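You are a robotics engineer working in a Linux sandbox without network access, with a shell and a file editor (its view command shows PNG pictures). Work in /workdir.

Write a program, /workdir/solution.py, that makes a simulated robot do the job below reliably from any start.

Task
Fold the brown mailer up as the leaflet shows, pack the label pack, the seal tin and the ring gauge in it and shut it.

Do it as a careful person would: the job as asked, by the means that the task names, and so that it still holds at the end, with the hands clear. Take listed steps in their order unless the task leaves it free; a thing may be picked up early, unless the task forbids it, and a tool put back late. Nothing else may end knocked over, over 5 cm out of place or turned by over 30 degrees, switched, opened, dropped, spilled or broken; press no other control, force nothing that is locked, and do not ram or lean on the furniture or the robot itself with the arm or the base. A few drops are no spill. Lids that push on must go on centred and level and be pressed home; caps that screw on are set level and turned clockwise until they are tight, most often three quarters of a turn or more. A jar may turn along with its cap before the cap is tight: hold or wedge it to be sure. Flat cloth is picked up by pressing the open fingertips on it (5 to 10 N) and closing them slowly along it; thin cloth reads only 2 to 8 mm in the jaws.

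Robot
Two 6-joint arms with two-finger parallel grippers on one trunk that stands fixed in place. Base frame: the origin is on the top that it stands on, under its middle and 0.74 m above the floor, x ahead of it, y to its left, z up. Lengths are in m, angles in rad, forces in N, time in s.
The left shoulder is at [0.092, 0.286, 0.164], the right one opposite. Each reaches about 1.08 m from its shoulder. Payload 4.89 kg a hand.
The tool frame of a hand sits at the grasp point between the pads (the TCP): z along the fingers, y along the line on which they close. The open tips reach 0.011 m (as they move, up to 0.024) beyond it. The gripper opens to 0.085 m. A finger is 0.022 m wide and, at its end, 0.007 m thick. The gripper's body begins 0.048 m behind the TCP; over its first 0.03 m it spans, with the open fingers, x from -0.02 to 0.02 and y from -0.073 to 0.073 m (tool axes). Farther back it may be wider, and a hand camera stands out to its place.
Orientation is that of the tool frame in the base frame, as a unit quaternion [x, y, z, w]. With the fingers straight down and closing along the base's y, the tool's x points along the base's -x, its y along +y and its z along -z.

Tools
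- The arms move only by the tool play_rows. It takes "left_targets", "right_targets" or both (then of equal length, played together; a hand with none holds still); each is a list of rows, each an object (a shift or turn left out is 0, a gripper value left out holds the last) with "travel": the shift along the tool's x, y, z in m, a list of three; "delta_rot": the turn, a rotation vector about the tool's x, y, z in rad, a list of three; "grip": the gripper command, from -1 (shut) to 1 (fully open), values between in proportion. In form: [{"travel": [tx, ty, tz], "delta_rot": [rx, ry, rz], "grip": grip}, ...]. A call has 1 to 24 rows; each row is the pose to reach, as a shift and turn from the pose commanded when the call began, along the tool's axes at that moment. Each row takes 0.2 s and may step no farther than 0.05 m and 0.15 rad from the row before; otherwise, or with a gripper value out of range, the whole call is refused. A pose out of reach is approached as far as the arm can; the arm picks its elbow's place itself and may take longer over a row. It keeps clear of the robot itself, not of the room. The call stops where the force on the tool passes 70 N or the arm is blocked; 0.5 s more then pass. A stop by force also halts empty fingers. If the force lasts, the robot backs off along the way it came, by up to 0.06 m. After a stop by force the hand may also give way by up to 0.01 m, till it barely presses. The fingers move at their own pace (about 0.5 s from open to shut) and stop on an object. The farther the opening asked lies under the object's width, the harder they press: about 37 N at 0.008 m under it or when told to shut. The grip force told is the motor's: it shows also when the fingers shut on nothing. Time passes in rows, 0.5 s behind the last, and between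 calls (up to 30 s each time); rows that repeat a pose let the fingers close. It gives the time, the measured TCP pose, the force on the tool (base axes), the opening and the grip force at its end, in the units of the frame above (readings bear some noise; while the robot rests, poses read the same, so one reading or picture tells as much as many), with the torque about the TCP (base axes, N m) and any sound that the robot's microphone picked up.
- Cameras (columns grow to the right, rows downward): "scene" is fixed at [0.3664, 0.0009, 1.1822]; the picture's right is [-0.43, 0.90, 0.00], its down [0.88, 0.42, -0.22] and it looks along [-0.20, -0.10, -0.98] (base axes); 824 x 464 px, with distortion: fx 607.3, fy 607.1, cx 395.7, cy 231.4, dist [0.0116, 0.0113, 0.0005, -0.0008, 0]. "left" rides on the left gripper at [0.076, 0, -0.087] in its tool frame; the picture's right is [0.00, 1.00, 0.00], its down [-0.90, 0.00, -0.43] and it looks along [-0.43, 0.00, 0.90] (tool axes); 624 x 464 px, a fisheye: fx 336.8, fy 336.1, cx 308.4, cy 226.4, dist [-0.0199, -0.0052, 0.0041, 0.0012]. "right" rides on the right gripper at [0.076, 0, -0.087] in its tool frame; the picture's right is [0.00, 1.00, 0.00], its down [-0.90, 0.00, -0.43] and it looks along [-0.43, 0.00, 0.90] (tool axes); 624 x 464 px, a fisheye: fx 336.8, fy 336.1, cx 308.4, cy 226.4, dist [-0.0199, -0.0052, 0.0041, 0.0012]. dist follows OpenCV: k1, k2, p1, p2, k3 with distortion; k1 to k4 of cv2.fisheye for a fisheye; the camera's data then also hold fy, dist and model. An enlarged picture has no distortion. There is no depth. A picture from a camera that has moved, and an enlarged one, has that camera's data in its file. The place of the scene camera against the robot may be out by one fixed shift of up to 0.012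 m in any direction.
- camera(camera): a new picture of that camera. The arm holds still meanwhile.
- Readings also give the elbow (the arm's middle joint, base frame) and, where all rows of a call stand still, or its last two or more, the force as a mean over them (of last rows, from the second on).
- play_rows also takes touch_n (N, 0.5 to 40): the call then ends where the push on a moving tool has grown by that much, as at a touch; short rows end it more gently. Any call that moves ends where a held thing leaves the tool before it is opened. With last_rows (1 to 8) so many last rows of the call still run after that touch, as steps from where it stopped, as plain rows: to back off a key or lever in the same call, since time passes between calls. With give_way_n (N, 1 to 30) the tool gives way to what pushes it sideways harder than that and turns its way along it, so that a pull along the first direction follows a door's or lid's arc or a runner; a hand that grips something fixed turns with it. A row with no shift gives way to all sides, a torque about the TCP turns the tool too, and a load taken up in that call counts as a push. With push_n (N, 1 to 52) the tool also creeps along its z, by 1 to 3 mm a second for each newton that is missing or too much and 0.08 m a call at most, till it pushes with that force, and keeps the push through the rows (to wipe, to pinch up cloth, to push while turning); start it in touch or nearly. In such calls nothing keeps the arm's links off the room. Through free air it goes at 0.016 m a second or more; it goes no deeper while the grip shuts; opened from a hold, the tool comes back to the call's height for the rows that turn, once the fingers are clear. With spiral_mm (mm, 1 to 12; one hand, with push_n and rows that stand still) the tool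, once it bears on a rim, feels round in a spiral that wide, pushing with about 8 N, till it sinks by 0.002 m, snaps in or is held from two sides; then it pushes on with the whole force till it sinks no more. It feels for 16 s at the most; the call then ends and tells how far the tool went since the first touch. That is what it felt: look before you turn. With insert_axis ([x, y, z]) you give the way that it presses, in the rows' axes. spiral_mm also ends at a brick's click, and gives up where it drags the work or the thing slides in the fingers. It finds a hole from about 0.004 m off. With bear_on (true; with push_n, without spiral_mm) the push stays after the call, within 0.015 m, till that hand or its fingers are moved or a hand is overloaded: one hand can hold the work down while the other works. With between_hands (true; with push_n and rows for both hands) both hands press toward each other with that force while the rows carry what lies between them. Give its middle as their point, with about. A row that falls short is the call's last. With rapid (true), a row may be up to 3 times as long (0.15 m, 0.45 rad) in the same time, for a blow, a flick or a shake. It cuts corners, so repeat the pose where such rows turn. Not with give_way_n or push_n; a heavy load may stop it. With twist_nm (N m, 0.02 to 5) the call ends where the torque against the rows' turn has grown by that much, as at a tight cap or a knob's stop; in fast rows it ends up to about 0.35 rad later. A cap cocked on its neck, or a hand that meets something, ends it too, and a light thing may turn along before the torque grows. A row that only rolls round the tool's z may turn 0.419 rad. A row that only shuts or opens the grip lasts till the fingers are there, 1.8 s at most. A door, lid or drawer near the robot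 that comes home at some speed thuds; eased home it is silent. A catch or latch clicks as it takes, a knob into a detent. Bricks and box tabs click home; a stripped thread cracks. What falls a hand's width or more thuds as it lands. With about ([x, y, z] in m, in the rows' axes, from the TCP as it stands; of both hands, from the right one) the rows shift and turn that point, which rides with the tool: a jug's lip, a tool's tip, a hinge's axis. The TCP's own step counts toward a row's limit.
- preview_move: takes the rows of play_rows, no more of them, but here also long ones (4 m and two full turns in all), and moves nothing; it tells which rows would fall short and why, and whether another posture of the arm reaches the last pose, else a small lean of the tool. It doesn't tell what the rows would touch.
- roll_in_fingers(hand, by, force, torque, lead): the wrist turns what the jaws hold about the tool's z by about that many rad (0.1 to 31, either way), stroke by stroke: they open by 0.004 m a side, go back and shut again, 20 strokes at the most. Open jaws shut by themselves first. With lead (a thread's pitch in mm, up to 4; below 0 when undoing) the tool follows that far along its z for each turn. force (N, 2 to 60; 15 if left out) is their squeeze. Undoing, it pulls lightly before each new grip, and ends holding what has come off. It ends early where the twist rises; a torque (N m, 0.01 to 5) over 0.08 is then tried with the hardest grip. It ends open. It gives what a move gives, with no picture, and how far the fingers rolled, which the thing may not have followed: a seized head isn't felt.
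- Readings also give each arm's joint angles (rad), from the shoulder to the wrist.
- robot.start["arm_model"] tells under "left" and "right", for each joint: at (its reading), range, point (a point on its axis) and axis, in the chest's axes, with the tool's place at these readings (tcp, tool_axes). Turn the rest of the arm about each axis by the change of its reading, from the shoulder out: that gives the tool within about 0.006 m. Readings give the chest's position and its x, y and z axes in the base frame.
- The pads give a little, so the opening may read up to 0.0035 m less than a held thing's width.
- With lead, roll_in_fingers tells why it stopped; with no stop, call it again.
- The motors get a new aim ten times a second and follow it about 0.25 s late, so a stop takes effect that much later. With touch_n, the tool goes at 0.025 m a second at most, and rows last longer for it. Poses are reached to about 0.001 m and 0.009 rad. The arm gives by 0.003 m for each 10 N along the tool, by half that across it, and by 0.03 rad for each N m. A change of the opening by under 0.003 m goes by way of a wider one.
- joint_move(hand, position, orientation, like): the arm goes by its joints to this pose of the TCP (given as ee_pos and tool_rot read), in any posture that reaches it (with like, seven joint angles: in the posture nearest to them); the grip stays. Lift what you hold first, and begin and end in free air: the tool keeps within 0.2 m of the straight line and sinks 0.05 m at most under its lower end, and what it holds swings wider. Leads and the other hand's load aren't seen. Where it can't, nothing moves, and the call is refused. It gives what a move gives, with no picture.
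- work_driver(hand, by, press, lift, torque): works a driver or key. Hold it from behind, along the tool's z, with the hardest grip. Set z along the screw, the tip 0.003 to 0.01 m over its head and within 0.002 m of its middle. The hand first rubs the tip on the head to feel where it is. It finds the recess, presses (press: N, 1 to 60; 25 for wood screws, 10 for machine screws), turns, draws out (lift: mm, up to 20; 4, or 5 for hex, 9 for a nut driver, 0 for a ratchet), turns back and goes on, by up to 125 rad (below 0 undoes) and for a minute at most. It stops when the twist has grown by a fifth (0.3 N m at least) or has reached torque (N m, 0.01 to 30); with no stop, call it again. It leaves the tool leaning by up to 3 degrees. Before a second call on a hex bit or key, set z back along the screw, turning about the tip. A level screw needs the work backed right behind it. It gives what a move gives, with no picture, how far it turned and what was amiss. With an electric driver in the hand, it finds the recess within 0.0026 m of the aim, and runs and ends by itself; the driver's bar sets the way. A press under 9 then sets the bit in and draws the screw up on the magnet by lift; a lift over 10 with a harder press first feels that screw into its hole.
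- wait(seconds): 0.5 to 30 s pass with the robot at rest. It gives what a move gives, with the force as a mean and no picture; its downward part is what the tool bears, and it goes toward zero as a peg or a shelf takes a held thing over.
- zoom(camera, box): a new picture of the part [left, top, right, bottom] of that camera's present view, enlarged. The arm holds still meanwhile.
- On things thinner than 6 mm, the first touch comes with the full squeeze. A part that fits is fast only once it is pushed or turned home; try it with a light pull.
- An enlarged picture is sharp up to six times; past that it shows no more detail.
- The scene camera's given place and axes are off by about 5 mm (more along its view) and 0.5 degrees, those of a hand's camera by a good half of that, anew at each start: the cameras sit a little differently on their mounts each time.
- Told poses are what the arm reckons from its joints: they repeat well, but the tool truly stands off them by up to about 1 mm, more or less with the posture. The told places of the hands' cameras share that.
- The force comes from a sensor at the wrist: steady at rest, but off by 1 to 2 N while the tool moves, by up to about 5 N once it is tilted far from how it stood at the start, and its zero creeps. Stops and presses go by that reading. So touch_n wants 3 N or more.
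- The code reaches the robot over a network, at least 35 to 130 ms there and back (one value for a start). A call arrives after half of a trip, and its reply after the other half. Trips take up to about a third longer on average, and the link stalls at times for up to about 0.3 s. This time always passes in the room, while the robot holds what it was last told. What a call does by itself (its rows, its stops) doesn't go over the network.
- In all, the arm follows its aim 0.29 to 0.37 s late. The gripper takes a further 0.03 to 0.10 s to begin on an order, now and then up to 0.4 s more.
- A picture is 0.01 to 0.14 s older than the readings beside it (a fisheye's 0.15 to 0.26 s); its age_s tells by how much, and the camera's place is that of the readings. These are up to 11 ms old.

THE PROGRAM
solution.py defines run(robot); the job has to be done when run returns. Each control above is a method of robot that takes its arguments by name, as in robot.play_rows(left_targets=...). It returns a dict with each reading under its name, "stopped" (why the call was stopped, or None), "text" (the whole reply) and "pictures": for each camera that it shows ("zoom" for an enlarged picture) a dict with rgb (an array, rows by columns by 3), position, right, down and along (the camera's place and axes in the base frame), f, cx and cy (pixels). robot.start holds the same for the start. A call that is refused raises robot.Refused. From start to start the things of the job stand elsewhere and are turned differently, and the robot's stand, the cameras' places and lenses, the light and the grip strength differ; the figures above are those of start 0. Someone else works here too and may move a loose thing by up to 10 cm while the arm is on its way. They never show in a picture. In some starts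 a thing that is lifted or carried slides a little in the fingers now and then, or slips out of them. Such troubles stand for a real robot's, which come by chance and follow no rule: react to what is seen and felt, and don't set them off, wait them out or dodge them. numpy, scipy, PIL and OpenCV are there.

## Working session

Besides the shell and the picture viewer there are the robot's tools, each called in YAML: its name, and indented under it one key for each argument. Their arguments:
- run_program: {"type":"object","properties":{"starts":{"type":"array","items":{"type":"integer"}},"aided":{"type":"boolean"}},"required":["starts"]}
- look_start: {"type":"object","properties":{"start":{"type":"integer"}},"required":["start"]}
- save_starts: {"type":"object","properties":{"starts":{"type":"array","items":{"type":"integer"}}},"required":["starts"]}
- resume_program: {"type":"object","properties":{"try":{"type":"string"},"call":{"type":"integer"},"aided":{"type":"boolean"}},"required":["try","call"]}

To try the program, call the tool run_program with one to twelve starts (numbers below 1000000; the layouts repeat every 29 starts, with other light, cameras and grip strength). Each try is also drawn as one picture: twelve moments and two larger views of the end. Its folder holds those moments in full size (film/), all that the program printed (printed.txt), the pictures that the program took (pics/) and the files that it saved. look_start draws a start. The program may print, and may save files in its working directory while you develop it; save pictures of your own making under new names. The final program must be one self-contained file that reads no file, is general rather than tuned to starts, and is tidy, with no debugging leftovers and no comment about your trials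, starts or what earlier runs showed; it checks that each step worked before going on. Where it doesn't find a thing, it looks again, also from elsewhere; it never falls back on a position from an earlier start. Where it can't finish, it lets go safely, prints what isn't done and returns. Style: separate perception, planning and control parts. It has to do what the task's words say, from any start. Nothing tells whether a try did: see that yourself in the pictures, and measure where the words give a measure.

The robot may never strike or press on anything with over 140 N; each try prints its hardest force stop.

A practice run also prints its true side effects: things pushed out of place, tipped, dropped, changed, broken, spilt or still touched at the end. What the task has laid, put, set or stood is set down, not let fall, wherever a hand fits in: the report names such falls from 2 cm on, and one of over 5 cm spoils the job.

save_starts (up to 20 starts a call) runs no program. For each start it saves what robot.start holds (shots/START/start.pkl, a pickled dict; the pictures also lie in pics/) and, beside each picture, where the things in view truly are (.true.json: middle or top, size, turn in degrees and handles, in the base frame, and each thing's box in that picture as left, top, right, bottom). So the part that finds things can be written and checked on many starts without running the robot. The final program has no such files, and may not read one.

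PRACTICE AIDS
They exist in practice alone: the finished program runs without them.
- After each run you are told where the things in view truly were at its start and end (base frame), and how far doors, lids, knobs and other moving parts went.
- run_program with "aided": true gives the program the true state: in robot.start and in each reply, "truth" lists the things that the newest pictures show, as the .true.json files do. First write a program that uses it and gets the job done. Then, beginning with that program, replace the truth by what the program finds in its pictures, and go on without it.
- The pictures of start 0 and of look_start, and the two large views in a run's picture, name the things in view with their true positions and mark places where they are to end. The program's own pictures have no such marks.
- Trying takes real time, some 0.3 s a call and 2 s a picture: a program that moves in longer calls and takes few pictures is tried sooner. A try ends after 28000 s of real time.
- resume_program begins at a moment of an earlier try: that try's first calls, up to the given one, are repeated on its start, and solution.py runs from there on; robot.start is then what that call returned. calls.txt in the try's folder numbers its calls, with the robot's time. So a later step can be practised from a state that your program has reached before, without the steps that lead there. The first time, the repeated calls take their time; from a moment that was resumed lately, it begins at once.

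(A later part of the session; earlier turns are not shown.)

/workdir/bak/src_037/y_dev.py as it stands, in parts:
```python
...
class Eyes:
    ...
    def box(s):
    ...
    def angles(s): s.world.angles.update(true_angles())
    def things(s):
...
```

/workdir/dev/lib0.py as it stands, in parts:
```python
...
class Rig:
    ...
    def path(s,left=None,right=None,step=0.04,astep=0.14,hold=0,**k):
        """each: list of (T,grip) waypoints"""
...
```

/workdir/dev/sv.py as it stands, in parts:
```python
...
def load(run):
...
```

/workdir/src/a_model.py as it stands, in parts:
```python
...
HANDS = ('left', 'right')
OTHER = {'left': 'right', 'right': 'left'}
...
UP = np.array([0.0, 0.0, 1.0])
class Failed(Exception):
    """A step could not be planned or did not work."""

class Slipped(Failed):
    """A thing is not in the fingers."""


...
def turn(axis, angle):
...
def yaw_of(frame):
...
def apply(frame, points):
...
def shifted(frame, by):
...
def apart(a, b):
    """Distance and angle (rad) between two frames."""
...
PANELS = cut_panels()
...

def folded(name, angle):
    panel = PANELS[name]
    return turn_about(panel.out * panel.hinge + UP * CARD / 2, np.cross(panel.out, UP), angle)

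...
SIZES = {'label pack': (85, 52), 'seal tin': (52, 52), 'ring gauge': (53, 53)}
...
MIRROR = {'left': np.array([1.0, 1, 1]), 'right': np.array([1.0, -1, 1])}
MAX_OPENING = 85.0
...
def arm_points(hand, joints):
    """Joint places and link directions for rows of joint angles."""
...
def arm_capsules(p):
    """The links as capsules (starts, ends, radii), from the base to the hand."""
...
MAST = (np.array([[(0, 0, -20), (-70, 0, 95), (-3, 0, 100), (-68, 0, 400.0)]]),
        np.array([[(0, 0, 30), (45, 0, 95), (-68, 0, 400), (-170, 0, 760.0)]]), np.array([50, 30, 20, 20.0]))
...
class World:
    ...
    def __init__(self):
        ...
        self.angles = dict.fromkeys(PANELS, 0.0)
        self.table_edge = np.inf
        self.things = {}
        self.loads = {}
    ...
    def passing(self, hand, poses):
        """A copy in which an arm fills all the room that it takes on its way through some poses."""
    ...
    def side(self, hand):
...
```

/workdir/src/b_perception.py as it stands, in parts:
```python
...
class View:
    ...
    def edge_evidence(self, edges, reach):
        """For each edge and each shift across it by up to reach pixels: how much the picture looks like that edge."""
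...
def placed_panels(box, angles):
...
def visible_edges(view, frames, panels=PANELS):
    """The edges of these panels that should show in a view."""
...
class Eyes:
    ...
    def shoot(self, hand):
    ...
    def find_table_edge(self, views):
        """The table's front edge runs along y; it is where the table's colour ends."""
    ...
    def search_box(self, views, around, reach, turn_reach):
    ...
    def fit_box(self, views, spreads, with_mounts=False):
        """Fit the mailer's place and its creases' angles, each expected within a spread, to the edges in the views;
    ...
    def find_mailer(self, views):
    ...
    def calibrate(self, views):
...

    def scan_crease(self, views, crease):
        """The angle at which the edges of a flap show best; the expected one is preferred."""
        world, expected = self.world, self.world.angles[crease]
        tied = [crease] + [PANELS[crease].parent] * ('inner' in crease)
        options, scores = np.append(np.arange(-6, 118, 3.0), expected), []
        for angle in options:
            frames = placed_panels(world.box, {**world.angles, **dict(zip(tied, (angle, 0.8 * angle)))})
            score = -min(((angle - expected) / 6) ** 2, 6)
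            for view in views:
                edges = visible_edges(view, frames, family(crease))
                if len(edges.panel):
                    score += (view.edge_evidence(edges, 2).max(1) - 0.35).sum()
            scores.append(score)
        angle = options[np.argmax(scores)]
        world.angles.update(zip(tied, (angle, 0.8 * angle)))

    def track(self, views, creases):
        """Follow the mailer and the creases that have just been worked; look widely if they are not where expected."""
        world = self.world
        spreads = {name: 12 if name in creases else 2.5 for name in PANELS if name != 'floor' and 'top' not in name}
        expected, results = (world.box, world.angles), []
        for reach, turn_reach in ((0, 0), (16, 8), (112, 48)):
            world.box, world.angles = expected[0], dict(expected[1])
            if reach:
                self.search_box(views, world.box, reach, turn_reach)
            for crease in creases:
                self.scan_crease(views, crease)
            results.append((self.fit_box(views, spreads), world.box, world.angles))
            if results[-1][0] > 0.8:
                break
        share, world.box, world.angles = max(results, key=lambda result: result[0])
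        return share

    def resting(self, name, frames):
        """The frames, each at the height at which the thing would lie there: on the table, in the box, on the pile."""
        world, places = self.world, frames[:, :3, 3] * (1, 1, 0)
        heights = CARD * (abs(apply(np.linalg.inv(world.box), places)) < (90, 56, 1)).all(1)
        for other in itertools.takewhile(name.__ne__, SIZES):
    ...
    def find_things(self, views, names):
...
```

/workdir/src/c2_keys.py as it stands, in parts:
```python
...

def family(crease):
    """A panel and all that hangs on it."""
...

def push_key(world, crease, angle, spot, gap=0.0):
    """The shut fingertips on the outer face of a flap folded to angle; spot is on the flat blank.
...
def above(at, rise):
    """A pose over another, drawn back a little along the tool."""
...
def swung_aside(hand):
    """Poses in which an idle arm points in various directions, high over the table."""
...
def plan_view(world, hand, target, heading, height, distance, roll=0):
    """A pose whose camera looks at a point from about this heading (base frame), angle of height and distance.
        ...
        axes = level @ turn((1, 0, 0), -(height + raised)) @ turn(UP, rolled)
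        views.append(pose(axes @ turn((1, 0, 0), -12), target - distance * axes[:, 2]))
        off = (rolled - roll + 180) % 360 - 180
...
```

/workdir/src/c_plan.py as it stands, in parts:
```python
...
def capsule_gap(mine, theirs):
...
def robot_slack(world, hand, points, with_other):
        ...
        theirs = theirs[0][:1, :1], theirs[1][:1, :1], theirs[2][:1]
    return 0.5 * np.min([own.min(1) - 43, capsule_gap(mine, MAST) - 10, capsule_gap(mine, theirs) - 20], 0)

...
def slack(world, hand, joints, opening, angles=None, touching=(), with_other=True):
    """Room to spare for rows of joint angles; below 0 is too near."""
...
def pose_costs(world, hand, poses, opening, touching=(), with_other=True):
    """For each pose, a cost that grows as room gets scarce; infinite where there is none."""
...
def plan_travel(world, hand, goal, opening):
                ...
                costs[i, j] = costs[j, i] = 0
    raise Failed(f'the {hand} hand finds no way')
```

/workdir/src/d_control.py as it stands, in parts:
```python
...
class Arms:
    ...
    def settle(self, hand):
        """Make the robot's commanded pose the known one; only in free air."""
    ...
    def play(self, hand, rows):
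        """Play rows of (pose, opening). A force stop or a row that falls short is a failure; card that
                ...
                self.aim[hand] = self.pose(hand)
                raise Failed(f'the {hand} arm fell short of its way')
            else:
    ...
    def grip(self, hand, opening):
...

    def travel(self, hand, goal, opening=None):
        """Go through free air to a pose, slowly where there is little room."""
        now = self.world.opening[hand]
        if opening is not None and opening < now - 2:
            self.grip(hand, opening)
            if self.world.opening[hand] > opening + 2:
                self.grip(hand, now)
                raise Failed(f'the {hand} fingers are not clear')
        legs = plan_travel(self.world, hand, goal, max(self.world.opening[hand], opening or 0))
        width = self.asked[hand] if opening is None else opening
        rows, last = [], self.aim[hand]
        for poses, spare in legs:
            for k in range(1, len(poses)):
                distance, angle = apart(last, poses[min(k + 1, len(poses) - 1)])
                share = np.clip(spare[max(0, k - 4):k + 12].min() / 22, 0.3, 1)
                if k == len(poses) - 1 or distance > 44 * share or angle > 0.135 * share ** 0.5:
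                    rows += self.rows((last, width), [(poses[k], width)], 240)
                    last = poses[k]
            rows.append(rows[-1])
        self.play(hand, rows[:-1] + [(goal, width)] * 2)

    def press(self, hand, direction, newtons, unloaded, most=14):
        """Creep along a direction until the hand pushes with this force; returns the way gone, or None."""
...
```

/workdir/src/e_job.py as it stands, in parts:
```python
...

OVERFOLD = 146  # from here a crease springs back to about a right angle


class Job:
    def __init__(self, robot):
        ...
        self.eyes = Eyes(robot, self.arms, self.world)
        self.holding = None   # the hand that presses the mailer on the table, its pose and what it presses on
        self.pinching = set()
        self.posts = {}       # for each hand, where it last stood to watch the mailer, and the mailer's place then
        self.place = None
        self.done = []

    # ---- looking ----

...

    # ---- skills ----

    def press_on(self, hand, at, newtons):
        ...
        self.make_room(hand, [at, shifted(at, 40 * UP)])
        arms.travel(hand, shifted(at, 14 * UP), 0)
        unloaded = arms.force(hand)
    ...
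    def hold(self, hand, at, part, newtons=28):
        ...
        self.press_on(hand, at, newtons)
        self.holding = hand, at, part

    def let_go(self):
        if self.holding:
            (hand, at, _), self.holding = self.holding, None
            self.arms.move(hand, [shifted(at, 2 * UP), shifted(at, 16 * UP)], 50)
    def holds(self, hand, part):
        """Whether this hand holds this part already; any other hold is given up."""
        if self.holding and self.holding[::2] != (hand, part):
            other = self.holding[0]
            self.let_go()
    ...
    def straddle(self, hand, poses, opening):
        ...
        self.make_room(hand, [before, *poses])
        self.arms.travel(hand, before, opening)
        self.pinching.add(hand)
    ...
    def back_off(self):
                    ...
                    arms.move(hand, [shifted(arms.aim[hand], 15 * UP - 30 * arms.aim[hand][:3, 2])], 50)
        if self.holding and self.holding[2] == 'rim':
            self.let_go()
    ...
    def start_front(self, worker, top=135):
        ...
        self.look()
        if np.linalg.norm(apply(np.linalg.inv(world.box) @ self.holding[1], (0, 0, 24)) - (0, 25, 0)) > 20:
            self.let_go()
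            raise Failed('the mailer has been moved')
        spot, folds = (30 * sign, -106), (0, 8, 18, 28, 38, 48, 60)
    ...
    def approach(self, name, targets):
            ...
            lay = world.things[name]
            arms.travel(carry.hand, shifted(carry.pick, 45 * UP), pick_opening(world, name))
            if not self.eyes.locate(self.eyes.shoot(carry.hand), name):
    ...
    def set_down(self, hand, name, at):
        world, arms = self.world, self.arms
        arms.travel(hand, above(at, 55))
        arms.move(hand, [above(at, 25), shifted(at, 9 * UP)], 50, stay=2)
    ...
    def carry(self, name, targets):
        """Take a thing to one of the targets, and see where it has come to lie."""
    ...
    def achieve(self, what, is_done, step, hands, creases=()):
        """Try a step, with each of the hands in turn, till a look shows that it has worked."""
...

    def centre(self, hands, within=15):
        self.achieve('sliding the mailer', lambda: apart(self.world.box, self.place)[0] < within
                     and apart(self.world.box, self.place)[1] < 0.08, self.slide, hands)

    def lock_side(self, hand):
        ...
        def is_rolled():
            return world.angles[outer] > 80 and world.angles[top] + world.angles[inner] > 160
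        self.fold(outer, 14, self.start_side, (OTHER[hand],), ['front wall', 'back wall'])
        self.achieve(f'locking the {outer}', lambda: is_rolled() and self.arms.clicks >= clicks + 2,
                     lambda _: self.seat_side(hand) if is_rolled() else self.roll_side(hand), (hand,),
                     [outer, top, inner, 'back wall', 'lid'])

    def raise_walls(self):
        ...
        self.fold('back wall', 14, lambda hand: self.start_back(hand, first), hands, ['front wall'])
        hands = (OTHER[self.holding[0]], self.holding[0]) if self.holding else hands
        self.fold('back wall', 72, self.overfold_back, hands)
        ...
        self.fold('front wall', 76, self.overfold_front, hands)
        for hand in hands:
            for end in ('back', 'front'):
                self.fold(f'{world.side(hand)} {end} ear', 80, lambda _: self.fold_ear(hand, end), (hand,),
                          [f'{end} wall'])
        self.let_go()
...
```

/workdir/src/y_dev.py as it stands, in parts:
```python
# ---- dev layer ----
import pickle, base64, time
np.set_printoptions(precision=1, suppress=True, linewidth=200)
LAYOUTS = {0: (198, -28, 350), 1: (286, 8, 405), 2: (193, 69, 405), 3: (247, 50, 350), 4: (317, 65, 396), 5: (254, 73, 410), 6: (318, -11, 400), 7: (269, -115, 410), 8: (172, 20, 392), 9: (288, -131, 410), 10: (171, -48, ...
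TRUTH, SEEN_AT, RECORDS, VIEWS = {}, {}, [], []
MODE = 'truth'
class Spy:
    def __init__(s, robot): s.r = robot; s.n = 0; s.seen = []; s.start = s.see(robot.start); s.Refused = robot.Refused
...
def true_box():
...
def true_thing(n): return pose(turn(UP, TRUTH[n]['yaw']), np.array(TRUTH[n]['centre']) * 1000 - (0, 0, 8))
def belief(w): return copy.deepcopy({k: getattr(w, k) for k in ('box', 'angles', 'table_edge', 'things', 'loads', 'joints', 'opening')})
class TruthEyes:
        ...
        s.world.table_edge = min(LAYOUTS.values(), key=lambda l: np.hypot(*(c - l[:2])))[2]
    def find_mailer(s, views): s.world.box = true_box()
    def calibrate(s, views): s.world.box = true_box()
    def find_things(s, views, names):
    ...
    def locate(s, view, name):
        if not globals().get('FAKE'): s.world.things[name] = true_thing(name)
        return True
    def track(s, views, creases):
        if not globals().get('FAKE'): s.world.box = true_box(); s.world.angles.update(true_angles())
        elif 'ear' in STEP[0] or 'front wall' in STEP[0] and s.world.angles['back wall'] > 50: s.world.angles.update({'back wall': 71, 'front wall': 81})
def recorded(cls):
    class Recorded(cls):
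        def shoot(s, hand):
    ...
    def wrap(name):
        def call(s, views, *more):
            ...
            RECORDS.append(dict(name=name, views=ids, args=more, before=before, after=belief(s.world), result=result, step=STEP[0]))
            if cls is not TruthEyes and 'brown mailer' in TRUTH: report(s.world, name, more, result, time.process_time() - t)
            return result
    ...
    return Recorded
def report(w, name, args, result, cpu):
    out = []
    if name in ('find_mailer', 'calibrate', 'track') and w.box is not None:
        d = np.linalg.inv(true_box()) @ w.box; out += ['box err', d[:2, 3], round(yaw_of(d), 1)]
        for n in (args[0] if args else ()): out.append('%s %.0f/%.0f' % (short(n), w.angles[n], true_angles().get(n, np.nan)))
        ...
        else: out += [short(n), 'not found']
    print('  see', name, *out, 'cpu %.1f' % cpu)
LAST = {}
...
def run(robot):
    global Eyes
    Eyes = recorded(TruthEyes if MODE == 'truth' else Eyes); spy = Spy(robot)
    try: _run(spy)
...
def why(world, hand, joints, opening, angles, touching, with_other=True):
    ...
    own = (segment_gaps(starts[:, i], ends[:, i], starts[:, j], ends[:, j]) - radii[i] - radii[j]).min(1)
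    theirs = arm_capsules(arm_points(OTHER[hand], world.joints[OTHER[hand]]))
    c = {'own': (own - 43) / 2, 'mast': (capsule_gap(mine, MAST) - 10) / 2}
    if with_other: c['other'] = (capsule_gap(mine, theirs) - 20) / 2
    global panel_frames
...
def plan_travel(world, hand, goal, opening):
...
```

```bash
cd /workdir; python3 - <<'EOF'
def sub(f,*pairs):
    s=open(f).read()
    for a,b in zip(pairs[::2],pairs[1::2]):
        assert s.count(a)==1,(f,s.count(a),a)
        s=s.replace(a,b)
    open(f,'w').write(s)
open('dev/ed.py','w').write('''def sub(f,*pairs):
    f='/workdir/src/'+f; s=open(f).read()
    for a,b in zip(pairs[::2],pairs[1::2]):
        assert s.count(a)==1,(f,s.count(a),a)
        s=s.replace(a,b)
    open(f,'w').write(s)
def cut(f,a,b,new):
    f='/workdir/src/'+f; s=open(f).read(); i=s.index(a); j=s.index(b,i) if b else len(s); open(f,'w').write(s[:i]+new+s[j:])
''')
import sys; sys.path.insert(0,'dev'); from ed import *
sub('a_model.py','''class Slipped(Failed):''','''class Blocked(Failed):
    """An arm cannot get where it should."""


class Slipped(Failed):''',
'''        self.table_edge = np.inf
''','''        self.locked = set()
        self.table_edge = np.inf
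''')
sub('c_plan.py',
'''    theirs = arm_capsules(arm_points(OTHER[hand], world.joints[OTHER[hand]]))
''','''    theirs = arm_capsules(arm_points(OTHER[hand], world.joints[OTHER[hand]]))
    theirs[2][1:4] += 15  # the robot keeps farther from an upper arm than from a hand
''',
"return 0.5 * np.min([own.min(1) - 43, capsule_gap(mine, MAST) - 10, capsule_gap(mine, theirs) - 20], 0)",
"return np.min([own.min(1) - 44, (capsule_gap(mine, MAST) - 10) / 2, (capsule_gap(mine, theirs) - 20) / 2], 0)",
"raise Failed(f'the {hand} hand finds no way')","raise Blocked(f'the {hand} hand finds no way')")
sub('c2_keys.py',"turn((1, 0, 0), -12)","turn((1, 0, 0), -6)")
sub('d_control.py',"raise Failed(f'the {hand} arm fell short of its way')","raise Blocked(f'the {hand} arm fell short of its way')")
cut('d_control.py',"    def travel(","    def press(",'''    def travel(self, hand, goal, opening=None):
        """Go through free air to a pose, slowly where there is little room. The fingers shut before, or open after."""
        now = self.world.opening[hand]
        opening = self.asked[hand] if opening is None else opening
        width = min(opening, self.asked[hand])
        if width < self.asked[hand] and slack(self.world, hand, self.world.joints[hand][None], now)[0] < 20:
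            self.grip(hand, width)
            if self.world.opening[hand] > width + 2:
                self.grip(hand, now)
                raise Failed(f'the {hand} fingers are not clear')
        rows, last = [], self.aim[hand]
        for poses, spare in plan_travel(self.world, hand, goal, now if hand in self.world.loads else width):
            for k in range(1, len(poses)):
                distance, angle = apart(last, poses[min(k + 1, len(poses) - 1)])
                share = np.clip(spare[max(0, k - 4):k + 12].min() / 22, 0.3, 1)
                if k == len(poses) - 1 or distance > 44 * share or angle > 0.135 * share ** 0.5:
                    rows += self.rows((last, width), [(poses[k], width)], 240)
                    last = poses[k]
            rows.append(rows[-1])
        self.play(hand, rows + [(goal, opening)] * (1 + 2 * (opening > width)))

''')
cut('b_perception.py',"    def scan_crease(","    def resting(",'''    def scan_crease(self, views, crease):
        """Find the angle at which the edges of a flap show best; the expected one is preferred.
        A side wall is tried both flat and rolled over."""
        world, names = self.world, family(crease)[:3 if 'outer' in crease else 1]
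        options = np.arange(-6, 118, 3.0)[:, None]
        if 'outer' in crease:
            options = [(fold, 0.45 * roll, 0.55 * roll) for fold in range(0, 91, 5) for roll in (0, 110, 145, 180)]
        expected = np.array([world.angles[name] for name in names])

        def score(angles):
            frames = placed_panels(world.box, {**world.angles, **dict(zip(names, angles))})
            shown = [(view, visible_edges(view, frames, family(crease))) for view in views]
            return (sum((view.edge_evidence(edges, 2).max(1) - 0.35).sum() for view, edges in shown if len(edges.panel))
                    - min(((angles - expected) ** 2).mean() / 36, 6))
        world.angles.update(zip(names, max([expected, *options], key=score)))

    def track(self, views, creases):
        """Follow the mailer and the creases that have just been worked; search if they are not where expected."""
        world = self.world
        creases = [name for name in creases if name not in world.locked]
        spreads = {name: 12 if name in creases else 2.5 for name in PANELS
                   if PANELS[name].parent and 'top' not in name and name not in world.locked}
        expected, results = (world.box, world.angles), []
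        for reach, turn_reach in ((0, 0), (16, 8), (128, 48)):
            world.box, world.angles = expected[0], dict(expected[1])
            if reach:
                self.search_box(views, world.box, reach, turn_reach)
            for crease in creases:
                self.scan_crease(views, crease)
            results.append((self.fit_box(views, spreads), world.box, world.angles))
            if results[-1][0] > 0.8:
                break
        self.share, box, angles = max(results, key=lambda result: result[0])
        world.box, world.angles = (box, angles) if self.share > 0.5 else expected
        return self.share > 0.72

''')
s=open('src/c2_keys.py').read(); a=s.index("def family("); b=s.index("def push_key("); fam=s[a:b]; open('src/c2_keys.py','w').write(s[:a]+s[b:])
sub('a_model.py',"def folded(name, angle):",fam+"def folded(name, angle):")
cut('e_job.py',"    # ---- looking ----","    # ---- skills ----",'''    # ---- getting about and looking ----

    def free_hands(self):
        return [hand for hand in HANDS if hand not in self.pinching and not (self.holding and self.holding.hand == hand)]

    def make_room(self, hand, poses):
        """Swing the other arm aside, if it is idle and near this hand's way."""
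        idle = OTHER[hand]
        if idle in self.free_hands():
            spots = np.array([self.arms.aim[idle], *swung_aside(idle)])
            costs = pose_costs(self.world.passing(hand, poses), idle, spots, self.world.opening[idle])
            best = np.argmin(costs + 0.1 * np.arange(len(spots)))
            if best:
                self.arms.travel(idle, spots[best])

    def go(self, hand, goal, opening=None):
        """Take a hand through free air to a pose; if there is no way, the other arm tries making one."""
        world, idle = self.world, OTHER[hand]
        with contextlib.suppress(Blocked):
            return self.arms.travel(hand, goal, opening)
        for aside in swung_aside(idle)[::-1] if idle in self.free_hands() and idle not in world.loads else ():
            with contextlib.suppress(Blocked):
                if np.isfinite(pose_costs(world.passing(hand, [goal]), idle, aside, world.opening[idle])[0]):
                    plan_travel(world.passing(idle, [aside]), hand, goal, world.opening[hand])
                    self.arms.travel(idle, aside)
                    break
        self.arms.travel(hand, goal, opening)

    def view(self, hand, *viewpoint):
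        at = plan_view(self.world, hand, *viewpoint)
        self.make_room(hand, [at])
        self.go(hand, at, MAX_OPENING)
        return self.eyes.shoot(hand)

    def withdraw(self, hand):
        """Take a hand out of the way, to where its camera sees the mailer from the front and the side."""
        world, arms = self.world, self.arms
        if hand not in self.posts or apart(self.posts[hand][1], world.box)[0] > 40:
            middle = apply(world.box, (0, 20, 65))
            self.posts[hand] = plan_view(world, hand, middle, 58 * MIRROR[hand][1], 47, 390), world.box
        if max(apart(arms.aim[hand], self.posts[hand][0])) > 0.05:
            self.go(hand, self.posts[hand][0], MAX_OPENING)

    def withdraw_all(self):
        """Withdraw the free hands; one may have to wait for the other."""
        for hand in sorted(self.free_hands(), key=lambda hand: self.arms.aim[hand][1, 3] * MIRROR[hand][1]) * 2:
            with contextlib.suppress(Failed):
                self.withdraw(hand)

    def look(self, *creases):
        """Measure where the mailer is and how far these creases are folded.
        If the pictures do not fit, look from elsewhere too, and doubt every crease."""
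        world, eyes = self.world, self.eyes
        self.withdraw_all()
        if not eyes.track([eyes.shoot(hand) for hand in self.free_hands()], creases):
            self.let_go()
            self.withdraw_all()
            views = [eyes.shoot(hand) for hand in HANDS]
            for hand in HANDS:
                with contextlib.suppress(Failed):
                    views.append(self.view(hand, apply(world.box, (0, 20, 50)), 25 * MIRROR[hand][1], 62, 440))
                    self.withdraw(hand)
            if not eyes.track(views, [name for name in list(PANELS)[1:] if 'top' not in name and 'inner' not in name]):
                raise Failed('the mailer is not seen lying on the table as it should')
        if self.holding and apart(self.holding.box, world.box)[0] > 12:
            self.let_go()

    def survey(self):
        """Find the table's edge, the mailer and the things, and learn how the cameras sit."""
        world, eyes, views = self.world, self.eyes, []
        for hand in HANDS:
            self.arms.settle(hand)
        for spot, heading in (((190, 330, 0), 15), ((220, 100, 0), 45)):
            views += [self.view(hand, spot * MIRROR[hand], heading * MIRROR[hand][1], 68, 500) for hand in HANDS]
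            eyes.find_table_edge(views)
            if eyes.find_mailer(views):
                break
        else:
            raise Failed('the mailer is nowhere to be seen')
        middle, close = apply(world.box, (0, 50, 0)), []
        for hand in HANDS:
            sign = MIRROR[hand][1]
            for heading, height, distance, roll in ((20, 62, 440, 0), (45, 68, 430, 130)):
                close.append(self.view(hand, middle, heading * sign, height, distance, roll * sign))
            self.withdraw(hand)
            close.append(eyes.shoot(hand))
        if not eyes.calibrate(close):
            self.look()
        eyes.find_things(views + close, list(SIZES))
        for name in SIZES:
            if name not in world.things:
                self.search(name)

    def search(self, name, near=None):
        """Look for a thing: where it was last, then all over the table."""
        world = self.world
        world.things.pop(name, None)
        spots = [(x, y * sign, 0) for x, y in ((170, 520), (60, 200), (260, 250)) for sign in (1, -1)]
        for spot in ([] if near is None else [near * (1, 1, 0), world.box[:3, 3]]) + spots:
            hand = 'left' if spot[1] > 0 else 'right'
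            self.withdraw_all()
            try:
                view = self.view(hand, np.array(spot, float), -20 * MIRROR[hand][1], 62, 340)
            except Failed:
                continue
            self.eyes.find_things([view], [name])
            if name in world.things:
                return
        raise Failed(f'the {name} is nowhere to be seen')

''')
sub('e_job.py',
"OVERFOLD = 146  # from here a crease springs back to about a right angle\n",
"OVERFOLD = 146  # from here a crease springs back to about a right angle\nHold = namedtuple('Hold', 'hand at part box')  # a hand presses a part of the mailer on the table\n",
"        self.holding = None   # the hand that presses the mailer on the table, its pose and what it presses on\n","        self.holding = None\n",
"        self.done = []\n","",
"self.holding = hand, at, part","self.holding = Hold(hand, at, part, self.world.box)",
"(hand, at, _), self.holding = self.holding, None","(hand, at, _, _), self.holding = self.holding, None",
"""self.holding[::2] != (hand, part):
            other = self.holding[0]""","""(self.holding.hand, self.holding.part) != (hand, part):
            other = self.holding.hand""",
"self.holding[2] == 'rim'","self.holding.part == 'rim'",
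"""        if np.linalg.norm(apply(np.linalg.inv(world.box) @ self.holding[1], (0, 0, 24)) - (0, 25, 0)) > 20:
            self.let_go()
""","""        if not self.holding:
""",
"hands = (OTHER[self.holding[0]], self.holding[0]) if","hands = (OTHER[self.holding.hand], self.holding.hand) if",
"arms.travel(hand, shifted(at, 14 * UP), 0)","self.go(hand, shifted(at, 14 * UP), 0)",
"self.arms.travel(hand, before, opening)","self.go(hand, before, opening)",
"arms.travel(carry.hand, shifted(","self.go(carry.hand, shifted(",
"arms.travel(hand, above(at, 55))","self.go(hand, above(at, 55))",
"""            return world.angles[outer] > 80 and world.angles[top] + world.angles[inner] > 160
""","""            return world.angles[outer] > 80 and world.angles[top] + world.angles[inner] > 155
""",
"""                     [outer, top, inner, 'back wall', 'lid'])
""","""                     [outer, 'back wall', 'lid'])
        ears = f'{world.side(hand)} front ear', f'{world.side(hand)} back ear'
        world.angles.update({outer: 90, top: 81, inner: 99, **dict.fromkeys(ears, 90)})
        world.locked.update((outer, top, inner, *ears))
""",
"""        for hand in hands:
            self.lock_side(hand)
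""","""        for hand in hands:
            self.lock_side(hand)
        self.centre(hands)
""",
"""    def centre(self, hands, within=15):
        self.achieve('sliding the mailer', lambda: apart(self.world.box, self.place)[0] < within
                     and apart(self.world.box, self.place)[1] < 0.08, self.slide, hands)
""","""    def centre(self, hands):
        def is_done():
            distance, angle = apart(self.world.box, self.place)
            return distance < 18 and angle < 0.08 and self.world.box[0, 3] < self.world.table_edge - 27
        self.achieve('sliding the mailer', is_done, self.slide, hands)
""")
sub('y_dev.py',"('box', 'angles', 'table_edge',","('box', 'angles', 'locked', 'table_edge',",
"    def find_mailer(s, views): s.world.box = true_box()\n    def calibrate(s, views): s.world.box = true_box()",
"    def find_mailer(s, views): s.world.box = true_box(); return True\n    def calibrate(s, views): s.world.box = true_box(); return True",
"'front wall': 81})\n","'front wall': 81})\n        return True\n",
"report(s.world, name, more, result,","report(s, s.world, name, more, result,",
"def report(w, name,","def report(eyes, w, name,",
"out += ['box err', d[:2, 3], round(yaw_of(d), 1)]","out += [d[:2, 3], round(yaw_of(d), 1), '%.2f' % getattr(eyes, 'share', 0)]",
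"'own': (own - 43) / 2","'own': own - 44",
"    print('  see', name, *out, 'cpu %.1f' % cpu)","    print('  see', name, *out, *(['cpu %.0f' % cpu] if cpu > 3 else []))",
"MODE = 'truth'","MODE = 'own'",
"recorded(TruthEyes if MODE == 'truth' else Eyes)","recorded(TruthEyes if MODE == 'truth' or globals().get('FAKE') else Eyes)")
import re
s=open('src/y_dev.py').read()
E={0:347,1:397,2:397,3:346,4:397,5:399,6:397,7:446,8:396,9:395,10:347,11:397,12:397,13:397,14:700,15:348,16:446,17:397,18:397,19:397,20:247,21:397,22:348,23:444,24:347,25:397,26:448,27:347,28:397}
line=[l for l in s.split('\n') if l.startswith('LAYOUTS')][0]; L=eval(line.split('=',1)[1]); s=s.replace(line,'LAYOUTS = '+repr({k:(v[0],v[1],E[k]) for k,v in L.items()}))
open('src/y_dev.py','w').write(s)
s=open('dev/layouts.py').read(); s=re.sub(r'EDGE=.*','EDGE='+repr(E),s).replace("    return T","""    import pickle
    for f in glob.glob(f'/workdir/runs/*_start*/seen.pkl') if len([n for n in ('label pack','seal tin','ring gauge') if n in T])<3 else []:
        if int(f.split('start')[1].split('/')[0])%29==s%29 and f.split('runs/')[1][:3] not in ('039','040','041'):
            for v in pickle.load(open(f,'rb'))['views'][:10]:
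                for n,t in v['truth'].items(): T.setdefault(n,t)
    return T"""); open('dev/layouts.py','w').write(s)
EOF
dev/B; time dev/FA 0 24 3 15 10 2
```

```text
0:   places [353.   0.] [311.   0.]|Giving up: locking the left outer wall did not work. |BRIEF 10:ltlowx4 last 10 locking the left outer wall|MB 149 cpu 24.7 sim 412|
24: folding the right back ear: the left hand finds no way|  travel from [ -6.  -1. 110.  65.  48.  35.] [158.9 -79.3 248.6] {}|  travel to [ -6.  -0. 158. 125.  44. -50.] [131.   88.3  15.4] {'own': 3.5, 'rbe': 4.9, 'riw': 7.4}|folding the right back ear: the left hand finds no way|Giving up: folding the right back ear did not work. |BRIEF 6:ftrbex4 last 6 folding the right back ear|MB 151 cpu 41.6 sim 250|
3:   places [353.   0.] [310.   0.]|Giving up: locking the left outer wall did not work. |BRIEF 11:ltlowx4 last 11 locking the left outer wall|MB 149 cpu 30.2 sim 427|
15: folding the left back ear: the right hand finds no way|  travel from [ -8.  -1. 110.  63.  50.  32.] [-158.9  -79.3  248.6] {}|  travel to [-11.  -3. 158. 119.  47. -56.] [-131.    88.3   15.4] {'own': 3.2, 'lbe': 4.9, 'liw': 7.4}|folding the left back ear: the right hand finds no way|Giving up: folding the left back ear did not work. |BRIEF 5:ftlbex4 last 5 folding the left back ear|MB 149 cpu 40.3 sim 200|
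10:   places [353.   0.] [311.   0.]|moving the seal tin aside: there is no free place for the seal tin|Giving up: moving the seal tin aside did not work. |BRIEF 0:mtstax4 last 0 moving the seal tin aside|MB 104 cpu 1.5 sim 29|
2:   places [353.   0.] [342.   0.]|Giving up: locking the left outer wall did not work. |BRIEF 4:stmx0 11:ltlowx4 last 11 locking the left outer wall|MB 153 cpu 37.1 sim 423|
real	1m37.283s
user	2m57.044s
sys	0m2.074s
```

```bash
cd /workdir && ls && wc -l src/*.py
```

```text
__pycache__
bak
dev
pics
runs
shots
solution.py
src
start0
view
   338 src/a_model.py
   425 src/b_perception.py
   248 src/c2_keys.py
   216 src/c_plan.py
   133 src/d_control.py
   608 src/e_job.py
   193 src/y_dev.py
    19 src/z_run.py
  2180 total
```

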